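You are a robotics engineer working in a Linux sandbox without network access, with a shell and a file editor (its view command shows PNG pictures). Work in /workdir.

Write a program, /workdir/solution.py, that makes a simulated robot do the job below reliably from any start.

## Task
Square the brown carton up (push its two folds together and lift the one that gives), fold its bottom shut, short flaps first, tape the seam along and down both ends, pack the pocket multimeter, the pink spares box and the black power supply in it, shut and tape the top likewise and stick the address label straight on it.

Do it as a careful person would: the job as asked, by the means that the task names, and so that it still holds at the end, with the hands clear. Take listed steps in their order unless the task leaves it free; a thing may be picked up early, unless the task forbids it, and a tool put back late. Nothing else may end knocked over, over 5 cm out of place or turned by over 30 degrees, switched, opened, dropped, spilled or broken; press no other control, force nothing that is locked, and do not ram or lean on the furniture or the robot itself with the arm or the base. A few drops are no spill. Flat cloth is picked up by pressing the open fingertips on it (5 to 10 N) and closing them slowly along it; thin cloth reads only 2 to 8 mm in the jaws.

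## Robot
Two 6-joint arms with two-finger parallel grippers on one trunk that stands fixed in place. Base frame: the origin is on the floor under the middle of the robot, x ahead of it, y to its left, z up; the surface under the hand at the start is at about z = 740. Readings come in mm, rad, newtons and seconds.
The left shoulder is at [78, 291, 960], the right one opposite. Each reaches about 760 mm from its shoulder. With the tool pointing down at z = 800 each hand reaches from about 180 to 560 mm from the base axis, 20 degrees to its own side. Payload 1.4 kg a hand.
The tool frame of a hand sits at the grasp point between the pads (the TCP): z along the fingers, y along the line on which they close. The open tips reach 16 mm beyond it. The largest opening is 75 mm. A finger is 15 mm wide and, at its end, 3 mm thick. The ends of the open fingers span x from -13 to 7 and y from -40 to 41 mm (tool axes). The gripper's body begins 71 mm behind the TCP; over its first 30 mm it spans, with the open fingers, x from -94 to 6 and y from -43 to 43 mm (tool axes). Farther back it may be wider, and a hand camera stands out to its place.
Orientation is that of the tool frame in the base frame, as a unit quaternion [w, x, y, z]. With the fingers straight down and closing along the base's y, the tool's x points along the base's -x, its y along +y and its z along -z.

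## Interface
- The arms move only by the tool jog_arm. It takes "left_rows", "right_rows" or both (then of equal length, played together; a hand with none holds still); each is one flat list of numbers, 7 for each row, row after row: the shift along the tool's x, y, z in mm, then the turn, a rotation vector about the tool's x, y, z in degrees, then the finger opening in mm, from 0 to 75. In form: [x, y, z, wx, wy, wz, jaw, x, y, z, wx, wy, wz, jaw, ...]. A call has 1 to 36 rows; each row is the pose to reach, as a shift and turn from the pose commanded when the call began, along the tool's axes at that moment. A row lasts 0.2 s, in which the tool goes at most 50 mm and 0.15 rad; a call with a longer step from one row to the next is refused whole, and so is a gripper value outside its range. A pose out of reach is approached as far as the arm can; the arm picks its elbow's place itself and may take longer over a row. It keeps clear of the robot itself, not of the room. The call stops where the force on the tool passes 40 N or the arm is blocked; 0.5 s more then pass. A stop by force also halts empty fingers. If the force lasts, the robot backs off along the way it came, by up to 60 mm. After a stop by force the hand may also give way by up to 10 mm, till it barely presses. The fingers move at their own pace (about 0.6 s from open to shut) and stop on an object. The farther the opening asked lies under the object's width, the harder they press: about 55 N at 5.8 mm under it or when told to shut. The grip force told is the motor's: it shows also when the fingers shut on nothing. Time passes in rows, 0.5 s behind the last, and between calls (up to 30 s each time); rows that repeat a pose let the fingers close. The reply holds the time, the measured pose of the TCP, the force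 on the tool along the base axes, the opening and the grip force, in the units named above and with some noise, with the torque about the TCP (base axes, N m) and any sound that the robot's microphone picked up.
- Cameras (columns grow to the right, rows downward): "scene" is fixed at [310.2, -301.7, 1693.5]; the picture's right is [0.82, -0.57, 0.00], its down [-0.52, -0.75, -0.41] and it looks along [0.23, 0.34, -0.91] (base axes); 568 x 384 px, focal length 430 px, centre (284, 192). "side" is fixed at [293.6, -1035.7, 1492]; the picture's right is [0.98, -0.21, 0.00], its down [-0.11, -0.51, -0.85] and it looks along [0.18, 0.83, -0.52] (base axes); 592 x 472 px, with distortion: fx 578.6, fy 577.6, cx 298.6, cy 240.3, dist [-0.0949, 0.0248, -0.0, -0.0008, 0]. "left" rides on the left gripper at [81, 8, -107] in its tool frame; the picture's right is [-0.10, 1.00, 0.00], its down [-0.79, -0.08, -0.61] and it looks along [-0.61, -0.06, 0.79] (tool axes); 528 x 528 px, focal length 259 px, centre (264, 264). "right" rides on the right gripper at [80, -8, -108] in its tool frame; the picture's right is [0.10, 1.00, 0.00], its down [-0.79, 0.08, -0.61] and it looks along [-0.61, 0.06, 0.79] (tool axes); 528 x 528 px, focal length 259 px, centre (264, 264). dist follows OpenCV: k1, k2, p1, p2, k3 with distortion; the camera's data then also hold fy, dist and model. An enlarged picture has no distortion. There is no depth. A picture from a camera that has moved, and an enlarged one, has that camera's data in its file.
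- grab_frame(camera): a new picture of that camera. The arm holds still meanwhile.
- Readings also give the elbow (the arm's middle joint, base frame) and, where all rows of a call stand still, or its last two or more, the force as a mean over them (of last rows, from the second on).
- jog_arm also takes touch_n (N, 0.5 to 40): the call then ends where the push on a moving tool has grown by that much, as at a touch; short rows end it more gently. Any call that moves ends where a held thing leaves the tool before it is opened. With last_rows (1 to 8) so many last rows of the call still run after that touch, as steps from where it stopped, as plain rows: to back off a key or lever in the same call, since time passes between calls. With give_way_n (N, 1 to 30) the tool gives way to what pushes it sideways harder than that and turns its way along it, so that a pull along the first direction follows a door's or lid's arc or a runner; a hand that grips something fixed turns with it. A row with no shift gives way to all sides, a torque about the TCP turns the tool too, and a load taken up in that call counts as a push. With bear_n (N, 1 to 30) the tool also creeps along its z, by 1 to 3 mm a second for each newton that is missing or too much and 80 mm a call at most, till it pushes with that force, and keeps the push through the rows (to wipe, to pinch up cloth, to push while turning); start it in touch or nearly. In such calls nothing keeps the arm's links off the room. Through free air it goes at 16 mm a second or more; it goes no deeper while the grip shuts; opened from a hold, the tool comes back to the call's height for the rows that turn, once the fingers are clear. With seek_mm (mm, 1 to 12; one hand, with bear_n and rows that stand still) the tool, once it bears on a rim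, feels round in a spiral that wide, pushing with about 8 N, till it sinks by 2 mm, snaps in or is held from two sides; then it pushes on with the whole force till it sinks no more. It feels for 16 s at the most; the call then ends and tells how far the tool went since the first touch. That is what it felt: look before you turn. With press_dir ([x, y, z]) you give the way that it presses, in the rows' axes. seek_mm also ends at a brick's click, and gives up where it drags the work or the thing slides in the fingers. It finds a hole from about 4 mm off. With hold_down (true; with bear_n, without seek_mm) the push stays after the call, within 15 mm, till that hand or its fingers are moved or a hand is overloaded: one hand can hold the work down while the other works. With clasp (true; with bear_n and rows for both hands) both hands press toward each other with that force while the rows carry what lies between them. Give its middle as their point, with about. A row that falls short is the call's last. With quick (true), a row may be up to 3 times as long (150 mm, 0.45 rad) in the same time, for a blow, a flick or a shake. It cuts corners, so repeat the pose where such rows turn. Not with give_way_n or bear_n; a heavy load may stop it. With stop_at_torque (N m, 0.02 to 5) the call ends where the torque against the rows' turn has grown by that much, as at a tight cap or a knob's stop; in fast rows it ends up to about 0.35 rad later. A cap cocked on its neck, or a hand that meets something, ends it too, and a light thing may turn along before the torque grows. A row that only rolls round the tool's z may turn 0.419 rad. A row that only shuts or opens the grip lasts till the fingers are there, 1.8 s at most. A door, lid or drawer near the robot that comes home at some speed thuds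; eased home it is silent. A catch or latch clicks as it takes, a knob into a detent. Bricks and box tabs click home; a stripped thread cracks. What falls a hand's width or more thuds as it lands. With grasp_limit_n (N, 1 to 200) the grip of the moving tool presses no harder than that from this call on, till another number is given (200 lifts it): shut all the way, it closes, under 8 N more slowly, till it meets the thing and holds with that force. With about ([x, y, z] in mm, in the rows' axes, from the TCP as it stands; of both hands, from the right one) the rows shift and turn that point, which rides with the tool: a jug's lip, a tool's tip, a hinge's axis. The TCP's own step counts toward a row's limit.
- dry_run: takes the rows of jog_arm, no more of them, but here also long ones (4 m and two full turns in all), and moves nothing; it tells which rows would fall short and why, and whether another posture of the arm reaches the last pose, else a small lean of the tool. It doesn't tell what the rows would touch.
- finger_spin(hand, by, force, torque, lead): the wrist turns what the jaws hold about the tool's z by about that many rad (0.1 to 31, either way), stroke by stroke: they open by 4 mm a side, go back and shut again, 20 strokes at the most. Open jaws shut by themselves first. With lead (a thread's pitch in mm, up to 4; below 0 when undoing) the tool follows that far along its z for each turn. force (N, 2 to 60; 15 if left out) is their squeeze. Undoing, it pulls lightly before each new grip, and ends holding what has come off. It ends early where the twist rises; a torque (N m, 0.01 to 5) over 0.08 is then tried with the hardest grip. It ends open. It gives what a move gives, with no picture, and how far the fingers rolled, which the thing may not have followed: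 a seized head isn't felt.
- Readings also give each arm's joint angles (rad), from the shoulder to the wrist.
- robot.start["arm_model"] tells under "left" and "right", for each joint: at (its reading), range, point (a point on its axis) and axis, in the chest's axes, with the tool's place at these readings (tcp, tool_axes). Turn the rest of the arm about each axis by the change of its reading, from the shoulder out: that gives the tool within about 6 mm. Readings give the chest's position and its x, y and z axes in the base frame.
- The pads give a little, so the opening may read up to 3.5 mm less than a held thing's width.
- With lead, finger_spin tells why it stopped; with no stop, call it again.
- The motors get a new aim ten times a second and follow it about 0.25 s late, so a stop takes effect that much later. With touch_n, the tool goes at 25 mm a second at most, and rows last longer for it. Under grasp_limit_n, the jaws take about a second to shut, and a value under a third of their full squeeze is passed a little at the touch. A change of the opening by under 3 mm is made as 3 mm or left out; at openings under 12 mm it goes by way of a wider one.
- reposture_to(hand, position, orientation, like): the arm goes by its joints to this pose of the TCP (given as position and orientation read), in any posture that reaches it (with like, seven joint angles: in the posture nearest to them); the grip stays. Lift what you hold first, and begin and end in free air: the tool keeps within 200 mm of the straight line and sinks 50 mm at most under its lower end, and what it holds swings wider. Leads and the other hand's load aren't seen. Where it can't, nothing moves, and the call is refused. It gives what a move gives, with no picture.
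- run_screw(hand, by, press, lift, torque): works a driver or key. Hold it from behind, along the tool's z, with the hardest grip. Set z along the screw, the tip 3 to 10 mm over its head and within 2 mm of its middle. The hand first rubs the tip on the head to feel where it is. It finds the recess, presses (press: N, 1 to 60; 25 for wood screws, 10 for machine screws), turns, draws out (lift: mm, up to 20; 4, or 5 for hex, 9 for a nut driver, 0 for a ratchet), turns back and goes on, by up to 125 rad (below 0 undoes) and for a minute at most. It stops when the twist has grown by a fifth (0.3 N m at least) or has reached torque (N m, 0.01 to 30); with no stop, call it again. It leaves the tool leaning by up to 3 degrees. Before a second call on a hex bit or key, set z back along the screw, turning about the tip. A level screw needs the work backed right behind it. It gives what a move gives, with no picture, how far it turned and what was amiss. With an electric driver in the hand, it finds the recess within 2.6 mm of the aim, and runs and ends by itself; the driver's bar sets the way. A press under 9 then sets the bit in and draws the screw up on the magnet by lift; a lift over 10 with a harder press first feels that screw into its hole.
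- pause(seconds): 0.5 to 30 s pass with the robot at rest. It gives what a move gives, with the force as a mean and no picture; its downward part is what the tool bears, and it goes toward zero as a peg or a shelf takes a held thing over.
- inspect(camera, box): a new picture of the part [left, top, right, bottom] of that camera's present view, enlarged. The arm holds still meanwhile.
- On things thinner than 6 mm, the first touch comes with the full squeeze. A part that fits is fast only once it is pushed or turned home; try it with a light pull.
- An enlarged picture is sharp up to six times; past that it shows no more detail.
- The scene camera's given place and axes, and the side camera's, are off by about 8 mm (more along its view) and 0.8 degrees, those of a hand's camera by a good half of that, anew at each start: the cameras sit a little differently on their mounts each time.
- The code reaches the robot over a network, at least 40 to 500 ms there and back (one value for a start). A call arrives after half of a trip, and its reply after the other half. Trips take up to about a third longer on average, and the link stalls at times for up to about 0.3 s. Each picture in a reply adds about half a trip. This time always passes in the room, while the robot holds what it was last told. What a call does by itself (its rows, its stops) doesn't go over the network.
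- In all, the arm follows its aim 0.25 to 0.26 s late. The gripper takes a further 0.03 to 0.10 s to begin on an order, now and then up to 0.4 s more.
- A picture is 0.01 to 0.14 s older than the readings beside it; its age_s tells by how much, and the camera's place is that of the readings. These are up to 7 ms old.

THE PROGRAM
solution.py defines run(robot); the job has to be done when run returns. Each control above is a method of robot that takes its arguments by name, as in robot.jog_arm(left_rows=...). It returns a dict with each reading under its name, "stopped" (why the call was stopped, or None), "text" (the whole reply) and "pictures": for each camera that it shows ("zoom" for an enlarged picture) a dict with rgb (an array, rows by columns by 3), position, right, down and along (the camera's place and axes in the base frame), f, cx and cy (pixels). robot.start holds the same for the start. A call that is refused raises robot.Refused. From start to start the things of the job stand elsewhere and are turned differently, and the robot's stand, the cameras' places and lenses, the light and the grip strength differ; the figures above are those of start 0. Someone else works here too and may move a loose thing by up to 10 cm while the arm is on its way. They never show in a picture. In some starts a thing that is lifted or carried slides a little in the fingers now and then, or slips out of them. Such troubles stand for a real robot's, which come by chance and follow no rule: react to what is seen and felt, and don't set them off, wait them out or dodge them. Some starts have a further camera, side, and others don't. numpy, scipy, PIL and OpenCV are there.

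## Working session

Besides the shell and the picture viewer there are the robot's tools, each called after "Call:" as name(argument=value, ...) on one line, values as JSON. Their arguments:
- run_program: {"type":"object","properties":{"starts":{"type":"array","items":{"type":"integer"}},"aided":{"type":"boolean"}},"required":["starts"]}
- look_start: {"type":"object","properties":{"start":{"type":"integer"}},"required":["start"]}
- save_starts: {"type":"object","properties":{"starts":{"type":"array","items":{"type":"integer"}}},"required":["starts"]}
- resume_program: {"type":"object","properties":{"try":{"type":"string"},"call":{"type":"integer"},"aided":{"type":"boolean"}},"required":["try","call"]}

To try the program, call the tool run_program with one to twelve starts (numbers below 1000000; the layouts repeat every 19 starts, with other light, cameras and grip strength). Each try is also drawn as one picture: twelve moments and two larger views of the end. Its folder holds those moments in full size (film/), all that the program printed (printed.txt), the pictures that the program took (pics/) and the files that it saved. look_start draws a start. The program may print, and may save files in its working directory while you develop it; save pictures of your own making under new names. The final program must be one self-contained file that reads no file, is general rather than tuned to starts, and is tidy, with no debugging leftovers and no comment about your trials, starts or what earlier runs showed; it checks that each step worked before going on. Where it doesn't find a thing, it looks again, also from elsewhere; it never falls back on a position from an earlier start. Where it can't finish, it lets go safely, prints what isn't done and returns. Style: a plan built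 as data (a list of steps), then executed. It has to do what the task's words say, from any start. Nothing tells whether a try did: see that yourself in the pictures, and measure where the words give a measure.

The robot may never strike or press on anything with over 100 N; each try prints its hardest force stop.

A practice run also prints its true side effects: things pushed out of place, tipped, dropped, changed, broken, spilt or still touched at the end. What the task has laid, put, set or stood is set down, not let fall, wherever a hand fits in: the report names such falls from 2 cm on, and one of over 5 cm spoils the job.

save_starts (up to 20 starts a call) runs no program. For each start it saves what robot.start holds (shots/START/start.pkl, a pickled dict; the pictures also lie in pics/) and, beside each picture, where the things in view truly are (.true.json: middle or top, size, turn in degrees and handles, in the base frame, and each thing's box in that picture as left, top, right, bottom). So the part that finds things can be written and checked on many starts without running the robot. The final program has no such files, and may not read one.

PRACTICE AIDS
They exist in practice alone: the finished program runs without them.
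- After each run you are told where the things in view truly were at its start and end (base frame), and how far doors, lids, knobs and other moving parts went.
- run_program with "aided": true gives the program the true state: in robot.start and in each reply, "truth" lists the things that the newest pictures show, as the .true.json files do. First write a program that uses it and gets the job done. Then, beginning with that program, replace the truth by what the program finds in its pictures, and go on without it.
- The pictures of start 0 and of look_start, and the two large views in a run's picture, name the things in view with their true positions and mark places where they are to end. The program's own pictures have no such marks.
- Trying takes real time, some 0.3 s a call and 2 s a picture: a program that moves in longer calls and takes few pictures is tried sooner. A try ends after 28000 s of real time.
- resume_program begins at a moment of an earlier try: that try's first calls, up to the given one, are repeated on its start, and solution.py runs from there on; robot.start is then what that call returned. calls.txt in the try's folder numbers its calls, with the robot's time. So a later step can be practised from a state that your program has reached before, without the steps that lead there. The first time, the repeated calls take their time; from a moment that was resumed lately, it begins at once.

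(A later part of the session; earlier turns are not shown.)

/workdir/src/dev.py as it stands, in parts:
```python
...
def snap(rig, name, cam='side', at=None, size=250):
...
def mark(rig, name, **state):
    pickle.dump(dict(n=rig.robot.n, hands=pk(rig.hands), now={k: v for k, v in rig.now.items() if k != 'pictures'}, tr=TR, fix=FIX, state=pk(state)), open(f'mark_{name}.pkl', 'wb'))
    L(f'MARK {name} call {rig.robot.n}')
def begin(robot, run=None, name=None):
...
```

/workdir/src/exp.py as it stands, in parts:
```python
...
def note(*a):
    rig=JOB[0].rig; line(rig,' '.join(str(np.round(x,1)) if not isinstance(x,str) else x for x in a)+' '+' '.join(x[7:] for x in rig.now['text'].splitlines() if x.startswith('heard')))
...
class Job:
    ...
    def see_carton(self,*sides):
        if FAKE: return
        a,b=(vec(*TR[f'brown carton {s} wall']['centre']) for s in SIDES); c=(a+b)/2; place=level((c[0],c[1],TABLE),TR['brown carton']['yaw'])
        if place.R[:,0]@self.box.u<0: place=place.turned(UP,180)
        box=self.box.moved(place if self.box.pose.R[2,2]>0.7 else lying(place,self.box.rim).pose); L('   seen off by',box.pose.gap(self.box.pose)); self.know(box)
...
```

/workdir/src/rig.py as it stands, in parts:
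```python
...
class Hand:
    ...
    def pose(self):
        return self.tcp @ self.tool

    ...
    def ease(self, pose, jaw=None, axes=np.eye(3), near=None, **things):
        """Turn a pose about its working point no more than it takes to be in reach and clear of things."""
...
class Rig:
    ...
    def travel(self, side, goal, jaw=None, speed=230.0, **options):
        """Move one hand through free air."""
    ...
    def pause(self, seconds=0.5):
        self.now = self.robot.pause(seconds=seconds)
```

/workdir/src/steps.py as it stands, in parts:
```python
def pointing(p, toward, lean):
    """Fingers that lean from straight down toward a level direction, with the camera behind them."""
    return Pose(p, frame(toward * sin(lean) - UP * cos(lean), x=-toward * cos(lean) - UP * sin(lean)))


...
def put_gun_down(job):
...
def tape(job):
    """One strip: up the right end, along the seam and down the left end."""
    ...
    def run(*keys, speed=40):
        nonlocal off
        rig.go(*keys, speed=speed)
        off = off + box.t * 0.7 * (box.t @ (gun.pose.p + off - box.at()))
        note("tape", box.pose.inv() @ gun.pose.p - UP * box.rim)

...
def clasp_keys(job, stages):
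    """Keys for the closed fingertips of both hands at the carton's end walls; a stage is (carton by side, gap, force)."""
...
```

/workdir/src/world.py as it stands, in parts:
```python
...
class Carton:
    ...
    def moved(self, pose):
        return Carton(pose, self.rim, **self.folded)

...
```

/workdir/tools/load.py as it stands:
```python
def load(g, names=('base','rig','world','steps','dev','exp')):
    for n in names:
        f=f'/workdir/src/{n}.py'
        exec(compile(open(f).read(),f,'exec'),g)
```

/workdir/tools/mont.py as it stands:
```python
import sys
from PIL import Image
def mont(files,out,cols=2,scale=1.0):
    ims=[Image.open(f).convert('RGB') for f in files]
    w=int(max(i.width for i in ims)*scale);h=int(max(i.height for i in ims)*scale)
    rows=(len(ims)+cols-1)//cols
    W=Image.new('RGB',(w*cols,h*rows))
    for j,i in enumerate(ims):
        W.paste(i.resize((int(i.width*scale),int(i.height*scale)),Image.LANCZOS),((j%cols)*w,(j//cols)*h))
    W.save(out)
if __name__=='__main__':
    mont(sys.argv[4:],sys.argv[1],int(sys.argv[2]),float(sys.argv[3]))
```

```bash
cd /workdir; cat src/exp.py src/dev.py src/cam.py tools/load.py tools/fake.py tools/show.sh tools/off.py
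```

```text
# truth-fed stand-in for the eyes (dev only)
def note(*a):
    rig=JOB[0].rig; line(rig,' '.join(str(np.round(x,1)) if not isinstance(x,str) else x for x in a)+' '+' '.join(x[7:] for x in rig.now['text'].splitlines() if x.startswith('heard')))
JOB=[None]
class Job:
    def __init__(self,rig,state=None):
        self.rig,self.left,self.right=rig,rig.left,rig.right; JOB[0]=self; self.seen={}
        true_world(rig); self.__dict__.update(state or {})
        if 'box' in self.__dict__: self.know(self.box)
    def mark(self,name): mark(self.rig,name,**{k:v for k,v in self.__dict__.items() if k not in('rig','left','right')})
    def know(self,box):
        self.box=box; self.seen=dict.fromkeys(SIDES,box); self.rig.world['carton']=box.boxes()
    def see_carton(self,*sides):
        if FAKE: return
        a,b=(vec(*TR[f'brown carton {s} wall']['centre']) for s in SIDES); c=(a+b)/2; place=level((c[0],c[1],TABLE),TR['brown carton']['yaw'])
        if place.R[:,0]@self.box.u<0: place=place.turned(UP,180)
        box=self.box.moved(place if self.box.pose.R[2,2]>0.7 else lying(place,self.box.rim).pose); L('   seen off by',box.pose.gap(self.box.pose)); self.know(box)
    def see_gun(self):
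        x=TR['blue tape gun']; self.gun=level(x['centre'],x['yaw'])@Pose((33,10,1)); self.rig.world['gun']=gun_boxes(self.gun)
    def roller_offset(self): return self.box.t*15
FAKE=os.getcwd()=='/tmp/fake'
# development helpers (never part of the final program)
import json, pickle, os, time, sys
from PIL import Image
np.set_printoptions(precision=1, suppress=True, linewidth=200)
_log = open('log.txt', 'a')
def L(*a):
    print(*a, file=_log); _log.flush()
_n = [0]
def savepic(pic, name, rig=None, truth=None):
    Image.fromarray(pic['rgb']).save(name + '.png')
    d = {k: v for k, v in pic.items() if k != 'rgb'}
    if rig is not None:
        d['now'] = {k: v for k, v in rig.now.items() if k not in ('pictures', 'truth', 'text')}
    d['truth'] = truth
    pickle.dump(d, open(name + '.pkl', 'wb'))
def proj(pic, P):
    d = np.asarray(P, float) - pic['position']
    z = d @ np.asarray(pic['along'])
    return np.stack([pic['cx'] + pic['f'] * (d @ np.asarray(pic['right'])) / z, pic['cy'] + pic['f'] * (d @ np.asarray(pic['down'])) / z], -1)
FIX = {}; TR = {}
def fixed_cam(rig, cam):
    if cam not in FIX:
        FIX[cam] = rig.robot.start.get('pictures', {}).get(cam) or rig.robot.grab_frame(camera=cam)['pictures'][cam]
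    return FIX[cam]
def snap(rig, name, cam='side', at=None, size=250):
    if at is None:
        r = rig.robot.grab_frame(camera=cam); pic = r['pictures'][cam]
    else:
        base = fixed_cam(rig, cam) if cam in ('side', 'scene') else rig.robot.grab_frame(camera=cam)['pictures'][cam]
        u = proj(base, at); H, W = base['rgb'].shape[:2]
        s = base['f'] * size / np.linalg.norm(np.asarray(at) - base['position'])
        sy = s * H / W
        u = [min(max(u[0], s), W - s), min(max(u[1], sy), H - sy)]
        box = [max(0, u[0] - s), max(0, u[1] - sy), min(W, u[0] + s), min(H, u[1] + sy)]
        r = rig.robot.inspect(camera=cam, box=[int(round(b)) for b in box]); pic = r['pictures']['zoom']
    _n[0] += 1
    savepic(pic, f'p{_n[0]:02d}_{name}_{cam}', rig, list(TR.values()))
    return pic
CALLS = []
class Counted:
    def __init__(self, robot, n=0):
        self._r, self.n = robot, n
        self.start, self.Refused = robot.start, robot.Refused
    def __getattr__(self, name):
        f = getattr(self._r, name)
        def call(**k):
            self.n += 1
            r = f(**k)
            for x in (r.get('truth') or []): TR[x['name']] = x
            if r.get('stopped') or 'out of reach' in r.get('text', ''): L('   !! call', self.n, r.get('stopped'), [l for l in r['text'].splitlines() if 'reach' in l][:1])
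            if r.get('sound'): L('   sound', self.n, r['sound'])
            return r
        return call
def pk(o):
    return ('P', o.p, o.R) if isinstance(o, Pose) else {k: pk(v) for k, v in o.items()} if isinstance(o, dict) else [pk(v) for v in o] if isinstance(o, list) else ('O', type(o).__name__, pk({k: v for k, v in o.__dict__.items() if k not in ('rig', 'robot')})) if type(o).__name__ in globals() and hasattr(o, '__dict__') and not isinstance(o, np.ndarray) else o
def unpk(o):
    if isinstance(o, tuple) and len(o) == 3 and isinstance(o[0], str) and o[0] == 'P': return Pose(o[1], o[2])
    if isinstance(o, tuple) and len(o) == 3 and isinstance(o[0], str) and o[0] == 'O':
        x = globals()[o[1]].__new__(globals()[o[1]]); x.__dict__.update(unpk(o[2])); return x
    return {k: unpk(v) for k, v in o.items()} if isinstance(o, dict) else [unpk(v) for v in o] if isinstance(o, list) else o
def mark(rig, name, **state):
    pickle.dump(dict(n=rig.robot.n, hands=pk(rig.hands), now={k: v for k, v in rig.now.items() if k != 'pictures'}, tr=TR, fix=FIX, state=pk(state)), open(f'mark_{name}.pkl', 'wb'))
    L(f'MARK {name} call {rig.robot.n}')
def begin(robot, run=None, name=None):
    if run is None:
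        rig = Rig(Counted(robot)); TR.update({x['name']: x for x in robot.start.get('truth') or []})
        for c in ('side', 'scene'):
            if c in robot.start['pictures']: FIX[c] = robot.start['pictures'][c]
        return rig, {}
    import glob
    m = pickle.load(open(glob.glob(f'/workdir/runs/{run}*/mark_{name}.pkl')[0], 'rb'))
    rig = Rig.__new__(Rig); rig.robot = Counted(robot, m['n']); rig.now = m['now']
    rig.hands = unpk(m['hands']); rig.left, rig.right = rig.hands['left'], rig.hands['right']
    for h in rig.hands.values(): h.rig = rig; h.carried = getattr(h, 'carried', None)
    rig.world = {'table': [TABLE_TOP], 'stand': [STAND]}
    TR.update(m['tr']); FIX.update(m['fix'])
    return rig, unpk(m['state'])
def flaps():
    return ' '.join(f"{''.join(w[0] if w not in ('bottom','back') else ('B' if w=='bottom' else 'k') for w in n.split()[2:4])}={x['now']:.0f}" for n,x in sorted(TR.items()) if 'now' in x and abs(x['now'])>0.6 and 'back wall' not in n and 'right wall' not in n)
def line(rig, tag, sides=SIDES):
    c = TR.get('brown carton', {})
    for s in sides:
        h = rig.hands[s]; CALLS.append((s, h.aim.p, h.aim.R, h.tcp.p, h.tcp.R, rig.now.get(s + '_mean force', rig.now[s + '_force']), rig.now[s + '_wrist_torque']))
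    L(tag, *(f"""{s[0]} m{np.round(rig.hands[s].miss).astype(int)} F{np.round(rig.now.get(s+"_mean force",rig.now[s+"_force"])).astype(int)}""".replace('  ',' ').replace('[ ','[') for s in sides), flaps(), 'C', *(int(v) for v in [*c.get('centre',()),c.get('yaw',0),c.get('tilt',0)]))
def carton_truth():
    ci=TR['brown carton inside']; u=heading(ci['yaw']); t=heading(ci['yaw']+90)
    c=vec(*ci['top'])+t*42; c[2]=TABLE
    return c,u,t
def true_world(rig):
    for n in ('pocket multimeter','pink spares box','black power supply','label feeder','address label'):
        x=TR.get(n)
        if x: rig.world[n]=[Box(level(x['centre'],x['yaw']),x['size'])]
class View:
    """A picture with its camera: pose.R has the picture's right, down and along as columns."""

    def __init__(self, pic, pose=None):
        self.rgb = pic["rgb"]
        self.f, self.fy = pic["f"], pic.get("fy", pic["f"])
        self.centre = vec(pic["cx"], pic["cy"]) - 0.5
        self.dist = np.asarray(pic.get("dist", np.zeros(5)), float)
        axes = np.column_stack([pic["right"], pic["down"], pic["along"]])
        self.told = Pose(pic["position"], Rotation.from_matrix(axes).as_matrix())
        self.pose = pose or self.told
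        self.size = vec(self.rgb.shape[1], self.rgb.shape[0])
        self.soft = cv2.GaussianBlur(self.rgb.astype(np.float32), (0, 0), 0.7)

    def project(self, points, pose=None):
        pose = pose or self.pose
        q = (np.asarray(points, float) - pose.p) @ pose.R
        xy = q[..., :2] / np.maximum(q[..., 2:], 1.0)
        r2 = np.minimum(np.sum(xy * xy, -1, keepdims=True), 1.5)
        return xy * (1 + self.dist[0] * r2 + self.dist[1] * r2 * r2) * vec(self.f, self.fy) + self.centre

    def rays(self, uv):
        xy = seen = (np.asarray(uv, float) - self.centre) / vec(self.f, self.fy)
        for _ in range(4):
            r2 = np.sum(xy * xy, -1, keepdims=True)
            xy = seen / (1 + self.dist[0] * r2 + self.dist[1] * r2 * r2)
        return np.concatenate([xy, np.ones_like(xy[..., :1])], -1) @ self.pose.R.T

    def on_level(self, uv, z):
        d = self.rays(uv)
        return self.pose.p + d * ((z - self.pose.p[2]) / np.minimum(d[..., 2], -1e-3))[..., None]

    def inside(self, uv, margin=2):
        return np.all((uv >= margin) & (uv <= self.size - 1 - margin), -1)

    def sample(self, uv, image=None):
        uv = np.asarray(uv, np.float32)
        grid = uv.reshape(-1, uv.shape[-2] if uv.ndim > 1 else 1, 2)
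        out = cv2.remap(self.soft if image is None else image, grid[..., 0], grid[..., 1], cv2.INTER_LINEAR, borderMode=cv2.BORDER_REPLICATE)
        return out.reshape(uv.shape[:-1] + out.shape[2:])
def load(g, names=('base','rig','world','steps','dev','exp')):
    for n in names:
        f=f'/workdir/src/{n}.py'
        exec(compile(open(f).read(),f,'exec'),g)
# dry run of solution.py on an ideal robot: catches slips and unreachable rows
import sys,os,runpy,pickle,shutil,json,glob
import numpy as np
shutil.rmtree('/tmp/fake',ignore_errors=True); os.makedirs('/tmp/fake'); os.chdir('/tmp/fake')
g=runpy.run_path('/workdir/solution.py'); G=g['run'].__globals__
n=int(sys.argv[1]) if len(sys.argv)>1 else 10
class Fake:
    class Refused(Exception): pass
    def __init__(s):
        s.start=pickle.load(open(f'/workdir/shots/{n}/start.pkl','rb')); s.now=dict(s.start); s.k=0
        s.start['truth']=[x for c in('scene','side') for x in json.load(open(f'/workdir/shots/{n}/pics/000_{c}.true.json'))['things']]
    def rig(s):
        f=sys._getframe()
        while f:
            for v in f.f_locals.values():
                if type(v).__name__=='Rig': return v
            f=f.f_back
    def put(s,side,p,jaw=None):
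        s.now[side+'_position']=p.p.tolist(); s.now[side+'_orientation']=G['to_quat'](p.R)
        if jaw is not None: s.now[side+'_grip_width']=jaw
    def out(s): return {**s.now,'stopped':None,'text':'','pictures':{**s.start['pictures'],'zoom':s.start['pictures']['scene']},'truth':[]}
    def jog_arm(s,**k):
        rig=s.rig(); s.k+=1; s.now={**rig.now}
        for side in ('left','right'):
            if side+'_rows' in k:
                h=rig.hands[side]; R=np.reshape(k[side+'_rows'],(-1,7)); P=[h.aim@G['Pose'](r[:3],G['from_rotvec'](np.radians(r[3:6]))) for r in R]
                room=[G['joints_for'](side,p.p,p.R) for p in P]; i=int(np.argmin([r[1] for r in room]))
                if room[i][1]<0.03: print('LOW ROOM',side,'call',s.k,'row',i,round(room[i][1],2),P[i].p,np.degrees(room[i][0]),[f.f_lineno for f in [sys._getframe(j) for j in range(3,6)]])
                s.put(side,h.goal@h.tool.inv(),R[-1,6])
        return s.out()
    def reposture_to(s,hand,position,orientation,**k):
        s.now={**s.rig().now}; s.put(hand,G['Pose'](position,G['from_quat'](orientation))); return s.out()
    def __getattr__(s,name):
        def f(**k): s.now={**s.rig().now}; return s.out()
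        return f
g['run'](Fake()); print('fake ok')
#!/bin/bash
# show.sh [cols] [scale] [glob]: print the last run's log and tile its pictures
cd /workdir; d=$(ls -d runs/* | tail -1); echo $d; cut -c1-${W:-230} $d/log.txt; grep -A12 Traceback $d/printed.txt | tail -8
ls $d/${3:-p[0-9]*}.png >/dev/null 2>&1 && python3 tools/mont.py v/a.png ${1:-4} ${2:-0.7} $d/${3:-p[0-9]*}.png
import sys,glob,pickle,os; sys.path.insert(0,'/workdir/tools')
from load import load; load(globals(),('base','rig','cam'))
from PIL import Image
np.set_printoptions(precision=1, suppress=True, linewidth=200)
def loadview(png):
    d=pickle.load(open(png[:-4]+'.pkl','rb')); d['rgb']=np.array(Image.open(png).convert('RGB'))
    v=View(d); v.meta=d; return v
def draw(v,segs,pose=None,col=(0,255,0),im=None,k=1):
    if im is None: im=cv2.resize(v.rgb,None,fx=k,fy=k,interpolation=cv2.INTER_CUBIC).copy()
    for a,b in segs:
        P=np.linspace(a,b,8); uv=(v.project(P,pose)+.5)*k-.5
        if np.abs(uv).max()<2e4: cv2.polylines(im,[np.round(uv*16).astype(np.int32)],False,col,1,cv2.LINE_AA,4)
    return im
def tile(ims,out,cols,scale=1):
    w=max(i.shape[1] for i in ims);h=max(i.shape[0] for i in ims); rows=(len(ims)+cols-1)//cols
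    W=np.zeros((h*rows,w*cols,3),np.uint8)
    for j,i in enumerate(ims): W[(j//cols)*h:(j//cols)*h+i.shape[0],(j%cols)*w:(j%cols)*w+i.shape[1]]=i
    Image.fromarray(W).resize((int(W.shape[1]*scale),int(W.shape[0]*scale)),Image.LANCZOS).save(out)
import json
def loadpic(png):
    d=json.load(open(png[:-4]+'.json')); d['rgb']=np.array(Image.open(png).convert('RGB')); return View(d)
def ortho(v,origin,xdir,z,xr,yr,k=3,grid=10):
    xs=np.arange(xr[0],xr[1],1/k); ys=np.arange(yr[1],yr[0],-1/k)
    X,Y=np.meshgrid(xs,ys); yd=np.cross(UP,xdir)
    P=np.asarray(origin,float)+X[...,None]*xdir+Y[...,None]*yd; P[...,2]=z
    im=v.sample(v.project(P),v.rgb).copy()
    if grid:
        for x in range(int(np.ceil(xr[0]/grid))*grid,xr[1],grid):
            for y in range(int(np.ceil(yr[0]/grid))*grid,yr[1],grid):
                p=(int((x-xr[0])*k),int((yr[1]-y)*k)); cv2.circle(im,p,2 if x%50==0 and y%50==0 else 1,(0,255,0) if x or y else (255,0,0),-1)
    return im
```

View /workdir/start0/pics/000_scene.png

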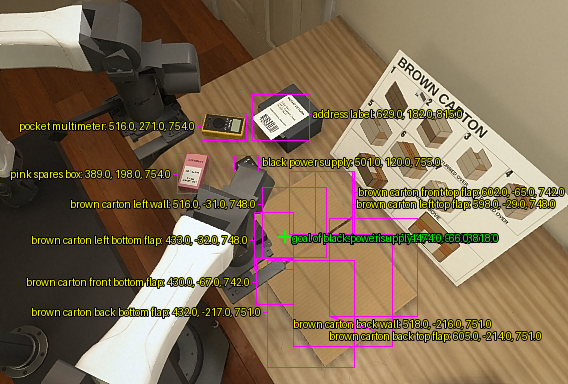

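```bash
cd /workdir; cut -c1-200 runs/039*/log.txt; ls runs/039*
```

```text
pinch 3.0  l m[-1 1 -2] F[1 -2 -2] r m[0 0 -1] F[0 0 0] kB=-2 lw=87 C 414 -121 790 -94 22
down 3.0  l m[0 2 0] F[2 -1 1] r m[0 0 -1] F[1 0 -1] kB=2 lw=86 C 356 -185 864 -52 90
   seen off by (8.06225774829855, 1.999999999999994)
deep  l m[4 -4 7] F[3 -5 8] r m[5 -1 0] F[3 2 2] kB=-1 kt=1 fB=-1 ft=1 lB=144 lw=87 rB=142 C 359 -189 864 -52 90
short  l m[0 0 -1] F[1 0 -2] r m[-1 0 -2] F[2 0 0] kB=-1 kt=1 fB=-1 lB=94 lw=87 rB=95 C 359 -189 864 -52 90
   seen off by (3.2015621187164243, 0.0)
flat  l m[7 6 1] F[1 3 10] r m[0 -3 -1] F[-1 -2 7] kB=90 fB=88 ft=1 lB=90 lw=87 rB=90 C 362 -192 864 -50 90
long  l m[0 0 0] F[-1 1 -2] r m[0 0 0] F[-2 0 -1] kB=53 fB=52 ft=1 lB=89 lw=87 rB=89 C 362 -191 864 -50 90
gun 21.8  l m[1 0 0] F[0 0 0] r m[-1 1 1] F[-1 0 2] kB=53 fB=52 ft=1 lB=89 lw=87 rB=89 C 362 -191 864 -50 90
   seen off by (1.5, 1.999999999999994)
held  l m[-10  9 -10] F[-3 4 22] r m[0 -1 -1] F[1 -1 -5] kB=90 kt=1 fB=90 lB=90 lw=87 rB=90 C 363 -190 864 -50 90
MARK held call 63
tape [131.3 -16.1 -51.6]  l m[-10  9 -9] F[-3 4 22] r m[-2 1 0] F[3 -2 -3] kB=90 kt=1 fB=90 lB=90 lw=87 rB=90 C 363 -190 864 -50 90
tape [113.5 -16.5 -50.5]  l m[-10  9 -10] F[-3 4 22] r m[-7 5 1] F[4 -4 -3] kB=90 kt=1 fB=90 lB=90 lw=87 rB=90 C 363 -190 864 -50 90
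tape [112.9 -16.6 -22.6] rip l m[-10  9 -10] F[-3 3 22] r m[-9 4 -3] F[3 -4 -6] kB=90 kt=1 fB=90 lB=90 lw=87 rB=90 C 363 -190 864 -50 90
tape [ 97.  -15.1  26. ]  l m[-10  9 -9] F[-3 4 22] r m[-20 15  3] F[-2 0 -6] kB=90 kt=1 fB=90 lB=90 lw=87 rB=90 C 363 -190 864 -50 90
tape [95.7 -7.7 15. ] rip l m[-10  9 -9] F[-3 4 22] r m[-3 1 0] F[2 -1 6] kB=90 kt=1 fB=90 lB=90 lw=87 rB=90 C 363 -190 864 -50 90
tape [63.2 -9.6  9.4] rip l m[-10  9 -9] F[-3 4 22] r m[2 -9 -6] F[3 -1 4] kB=90 kt=1 fB=90 lB=90 lw=87 rB=90 C 363 -190 864 -50 90
tape [ 20.1 -11.    6.7] rip, rip l m[-10  9 -9] F[-3 3 22] r m[-4 -10 -9] F[2 0 4] kB=90 kt=1 fB=90 lB=90 lw=87 rB=90 C 363 -190 864 -50 90
tape [-41.7  -7.5   5.2] rip, rip l m[-2 -1 2] F[1 -1 13] r m[-7 -10 -10] F[1 -1 5] kB=90 kt=1 fB=90 lB=90 lw=87 rB=90 C 363 -190 864 -50 90
tape [-99.3   3.9   8.8] rip, rip l m[-2 -1 2] F[1 0 12] r m[-3 -10 -7] F[1 -2 3] kB=90 kt=1 fB=90 lB=90 lw=87 rB=90 C 363 -190 864 -50 90
tape [-139.1   18.6   -7.7]  l m[-2 -1 2] F[1 0 13] r m[-1 1 0] F[0 0 -3] kB=90 kt=1 fB=90 lB=90 lw=87 rB=90 C 363 -190 864 -50 90
tape [-117.2   16.2   -7. ]  l m[-2 -1 2] F[-3 1 12] r m[3 -6 3] F[-3 5 -3] kB=90 kt=1 fB=90 lB=90 lw=87 rB=90 C 363 -190 864 -50 90
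tape [-117.9   16.9  -47.5]  l m[-2 -1 2] F[-3 1 12] r m[2 -6 5] F[-3 3 -2] kB=90 kt=1 fB=90 lB=90 lw=87 rB=90 C 363 -190 864 -50 90
tape [-156.    23.2  -53.6]  l m[-2 -1 2] F[-2 0 13] r m[1 1 2] F[0 1 -5] kB=90 kt=1 fB=90 lB=90 lw=87 rB=90 C 363 -190 864 -50 90
tape [-206.6   22.5  -53.9] snap l m[-2 -1 2] F[-2 1 12] r m[1 2 2] F[0 0 -6] kB=90 kt=1 fB=90 lB=90 lw=87 rB=90 C 363 -190 864 -50 90
MARK taped call 83
gun  l m[0 0 2] F[-2 0 0] r m[0 0 -2] F[0 0 -1] kB=90 kt=1 fB=90 lB=90 lw=87 rB=90 C 363 -190 864 -50 90
MARK gun call 87
   seen off by (1.8027756377319946, 0.0)
clasp  l m[-1 3 -4] F[-7 8 0] r m[4 -3 -1] F[9 -9 1] kB=90 kt=1 fB=90 lB=90 lw=87 rB=90 C 366 -191 864 -49 90
roll  l m[1 1 -1] F[-3 10 1] r m[1 -2 -3] F[4 -9 -1] kB=90 kt=1 fB=90 ft=1 lB=90 lw=87 rB=90 C 296 -215 864 -73 90
roll  l m[3 2 2] F[-3 9 -1] r m[-2 -4 -4] F[-1 -7 0] kB=90 kt=1 fB=90 ft=1 lB=90 lw=87 rB=90 C 298 -211 864 -75 90
roll  l m[5 -9 18] F[-3 1 0] r m[-10 13 10] F[-3 1 2] kB=90 kt=1 fB=90 ft=1 lB=90 lw=87 rB=90 C 321 -203 864 -69 90
roll  l m[4 -9 16] F[-3 1 1] r m[4 24 32] F[0 2 9] kB=90 kt=2 fB=90 ft=1 lB=90 lw=87 rB=90 C 374 -182 912 -69 112
roll  l m[0 0 -1] F[2 -1 -1] r m[-1 3 -2] F[3 -2 0] kB=90 kt=1 fB=90 ft=1 lB=90 lw=87 rB=90 C 675 -132 790 -89 90
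MARK laid call 99
calls.txt
film
film.png
log.txt
mark_gun.pkl
mark_held.pkl
mark_laid.pkl
mark_taped.pkl
p01_taped_side.pkl
p01_taped_side.png
p02_taped_left.pkl
p02_taped_left.png
p03_laid_side.pkl
p03_laid_side.png
pics
printed.txt
solution.py
```

```bash
cd /workdir; python3 - <<'E'
s=open('src/steps.py').read()
s=s.replace('''        nonlocal off
        rig.go(*keys, speed=speed)
        off = off + box.t * 0.7 * (box.t @ (gun.pose.p + off - box.at()))
''','''        rig.go(*keys, speed=speed)
''')
open('src/steps.py','w').write(s)
E
cat > solution.py <<'E'
import sys; sys.path.insert(0,'/workdir/tools')
from load import load; load(globals())
def run(robot):
    rig,S=begin(robot,'039','held'); job=Job(rig,S)
    tape(job); job.mark('taped'); put_gun_down(job); note('gun'); job.mark('gun')
    snap(rig,'taped','side',job.box.at(0,0,-30),170)
    g=rig.left.ease(pointing(job.box.at(-260,0,60),job.box.u,45),0); rig.travel('left',g,75); snap(rig,'taped','left',job.box.at(-113,0,-20),110)
    job.see_carton(); box=job.box
    st=lambda z:dict.fromkeys(SIDES,box.moved(box.pose+UP*z))
    keys=clasp_keys(job,[(job.seen,30,0),(job.seen,-4,0),(job.seen,-4,7),(st(15),-4,7),(st(30),-4,7),(st(45),-4,7),(st(0),-4,7)])
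    for s in SIDES: rig.travel(s,keys[0][s],0)
    rig.go(*keys[1:3],speed=40); note('clasp'); job.mark('clasp'); snap(rig,'clasp','side',box.at(0,0,-30),200)
    for k in keys[3:6]: rig.go(k,speed=40); note('lift')
    snap(rig,'lift','side',box.at(0,0,-30),200)
    for i in range(3): rig.pause(1); note('wait')
    rig.go(keys[6],speed=40); note('down')
E
python3 tools/fake.py
```

```text
LOW ROOM right call 27 row 32 0.02 [ 464.  -297.3  880.3] [ -15.4   48.1   70.2   86.9   36.7 -113.1] [207, 272, 11]
fake ok
```

Call:
resume_program(try="039", call=63, aided=true)

```text
refused: try: one of 028_start10, 029_start10, 030_start10, 031_start10, 032_start10, 033_start10, 034_start10, 035_start10, 036_start10, 037_start10, 038_start10, 039_start10
```

Call:
resume_program(try="039_start10", call=63, aided=true)

```text
start 10: the program ran to its end; ended at 285 s after 40 calls; force stops 0; side effects: ship carton right is still touched; ship carton left is still touched; picture: runs/040_start10/film.png
truly, at the start (base frame, mm): brown carton middle [430.0, -145.0, 742.0], turned -79.0 degrees; pocket multimeter middle [382.0, 202.0, 754.0], turned -12.0 degrees; brown carton inside top [389.0, -154.0, 818.0], turned -79.0 degrees; pink spares box middle [331.0, 70.0, 754.0], turned -5.0 degrees; black power supply middle [424.0, 75.0, 755.0], turned 140.0 degrees; address label middle [557.0, 225.0, 815.0], turned -106.0 degrees; brown carton left bottom flap middle [343.0, -127.0, 748.0], turned to 0.0 degrees (shut 90.0, open 0.0); brown carton front bottom flap middle [346.0, -162.0, 742.0], turned to 0.0 degrees (shut 90.0, open 0.0); brown carton left wall middle [423.0, -111.0, 748.0], turned to 2.0 degrees (shut 90.0, open 0.0); brown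 carton left top flap middle [504.0, -95.0, 748.0], turned to 0.0 degrees (shut 90.0, open 0.0); brown carton front top flap middle [515.0, -129.0, 742.0], turned to 0.0 degrees (shut 90.0, open 0.0); brown carton back bottom flap middle [374.0, -309.0, 751.0], turned to 0.0 degrees (shut 90.0, open 0.0); brown carton back wall middle [459.0, -293.0, 751.0], turned to 178.0 degrees (shut 90.0, open 0.0); label feeder middle [582.0, 218.0, 777.0], turned -106.0 degrees; brown carton right bottom flap middle [385.0, -343.0, 744.0], turned to -0.0 degrees (shut 90.0, open 0.0); brown carton right wall middle [466.0, -327.0, 744.0], turned to 2.0 degrees (shut 90.0, open 0.0)
truly, at the end (base frame, mm): brown carton middle [363.0, -193.0, 864.0], turned -48.0 degrees; pocket multimeter middle [382.0, 202.0, 754.0], turned -12.0 degrees; brown carton inside top [421.0, -142.0, 906.0], turned -48.0 degrees; pink spares box middle [331.0, 70.0, 754.0], turned -5.0 degrees; black power supply middle [425.0, 77.0, 755.0], turned 140.0 degrees; address label middle [557.0, 225.0, 815.0], turned -106.0 degrees; brown carton left wall middle [348.0, -61.0, 864.0], turned to 87.4 degrees (shut 90.0, open 0.0); brown carton right wall middle [497.0, -228.0, 864.0], turned to 87.4 degrees (shut 90.0, open 0.0); brown carton left top flap middle [348.0, -61.0, 782.0], turned to -0.0 degrees (shut 90.0, open 0.0); brown carton left bottom flap middle [372.0, -91.0, 908.0], turned to 90.0 degrees (shut 90.0, open 0.0); brown carton right bottom flap middle [473.0, -198.0, 908.0], turned to 90.0 degrees (shut 90.0, open 0.0); brown carton right top flap middle [497.0, -228.0, 782.0], turned to -0.0 degrees (shut 90.0, open 0.0); brown carton front bottom flap middle [392.0, -168.0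, 912.0], turned to 90.3 degrees (shut 90.0, open 0.0); brown carton front top flap middle [364.0, -193.0, 778.0], turned to 0.5 degrees (shut 90.0, open 0.0); brown carton back bottom flap middle [454.0, -121.0, 912.0], turned to 90.3 degrees (shut 90.0, open 0.0); brown carton back wall middle [482.0, -96.0, 864.0], turned to 92.6 degrees (shut 90.0, open 0.0)
truly, parts that move: brown carton left bottom flap turns from 90 (shut) to 0 (open) degrees: 0 at the start, 0 to 144.5 on the way, 90 at the end; brown carton front bottom flap turns from 90 (shut) to 0 (open) degrees: 0 at the start, -1.4 to 90.3 on the way, 90.3 at the end; brown carton left wall turns from 90 (shut) to 0 (open) degrees: 2 at the start, 2 to 89.8 on the way, 87.4 at the end; brown carton left top flap turns from 90 (shut) to 0 (open) degrees: 0 at the start, 0 to 0 on the way, -0 at the end; brown carton front top flap turns from 90 (shut) to 0 (open) degrees: 0 at the start, 0 to 1.3 on the way, 0.5 at the end; brown carton back bottom flap turns from 90 (shut) to 0 (open) degrees: 0 at the start, -2.1 to 90.3 on the way, 90.3 at the end; brown carton back wall turns from 90 (shut) to 0 (open) degrees: 178 at the start, 90.2 to 178 on the way, 92.6 at the end; brown carton right bottom flap turns from 90 (shut) to 0 (open) degrees: -0 at the start, -0 to 142 on the way, 90 at the end
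```

```bash
cd /workdir; W=150 tools/show.sh 2 1.0 | sed 's/kB=90.*rB=90//'
```

```text
runs/040_start10
tape [131.8 -15.7 -51.8]  l m[-10  9 -10] F[-3 4 22] r m[-2 1 0] F[3 -2 -4]  C 363 -190 864 -50 90
tape [113.1 -17.4 -51.1]  l m[-10  9 -10] F[-3 4 22] r m[-7 5 1] F[5 -5 -3]  C 363 -190 864 -50 90
tape [112.8 -18.9 -22.8] rip l m[-10  9 -10] F[-3 4 21] r m[-9 4 -3] F[3 -3 -6]  C 363 -190 864 -50 90
tape [ 94.5 -20.4  27.3]  l m[-10  9 -9] F[-3 4 21] r m[-21 17  4] F[-3 1 -6]  C 363 -190 864 -50 90
tape [111.4 -23.2   2.6] rip l m[-10  9 -9] F[-3 4 22] r m[2 -16 -13] F[1 -2 -1]  C 363 -190 864 -50 90
tape [ 96.2 -27.9   4.1]  l m[-10  9 -9] F[-3 4 22] r m[17 -40 -11] F[5 -4 1]  C 363 -190 864 -50 90
tape [ 21.1 -22.9   6.7] rip, rip l m[-10  9 -9] F[-3 4 21] r m[-2 -10 -9] F[3 -1 4]  C 363 -190 864 -50 90
tape [-41.3 -26.7   5.3] rip, rip l m[-1 -1 1] F[-2 1 12] r m[-7 -10 -10] F[0 -2 4]  C 363 -190 864 -50 90
tape [-99.9 -22.9   9.5] rip l m[-1 -1 1] F[-2 1 12] r m[-3 -9 -6] F[0 -3 3]  C 363 -190 864 -50 90
tape [-138.9  -14.2   -7.4]  l m[-1 -1 2] F[-2 1 12] r m[0 2 1] F[0 1 -3]  C 363 -190 864 -50 90
tape [-118.6  -18.1   -7. ]  l m[-1 -1 2] F[-2 1 12] r m[1 -6 3] F[-2 3 -2]  C 363 -190 864 -50 90
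tape [-119.1  -17.3  -49.5] snap, rip l m[-1 -1 1] F[-1 1 12] r m[1 -5 3] F[-3 3 -2]  C 363 -190 864 -50 90
tape [-157.   -12.4  -53.3]  l m[-1 -1 2] F[-1 0 12] r m[1 3 3] F[0 2 -4]  C 363 -190 864 -50 90
tape [-206.2  -12.5  -53.8] snap l m[-1 -1 2] F[-1 0 12] r m[1 2 2] F[0 0 -6]  C 363 -190 864 -50 90
MARK taped call 83
gun  l m[0 1 1] F[-1 0 0] r m[1 0 -1] F[2 -1 -1]  C 363 -190 864 -50 90
MARK gun call 87
   seen off by (2.1213203435596424, 0.0)
clasp  l m[-1 2 -2] F[-6 8 -2] r m[4 -4 -3] F[7 -8 1]  C 366 -192 864 -49 90
MARK clasp call 94
lift  l m[-1 3 -4] F[-5 6 -2] r m[2 -5 -6] F[8 -8 -2]  C 365 -191 874 -50 93
lift  l m[-1 3 -4] F[-6 9 -3] r m[2 -5 -6] F[9 -8 -2]  C 365 -191 895 -50 102
lift  l m[-1 3 -5] F[-6 8 -3] r m[2 -6 -6] F[7 -7 -1]  C 368 -188 915 -50 113
wait  l m[-1 3 -5] F[-6 8 -2] r m[2 -6 -6] F[7 -7 -1]  C 368 -188 916 -50 113
wait  l m[-1 3 -5] F[-6 8 -2] r m[2 -6 -6] F[7 -7 -1]  C 368 -188 916 -50 113
wait  l m[-1 3 -5] F[-6 7 -2] r m[2 -6 -6] F[6 -7 -1]  C 368 -188 916 -50 114
down  l m[-2 3 -2] F[-6 7 2] r m[3 -4 -2] F[3 -6 0]  C 363 -193 864 -48 90
```

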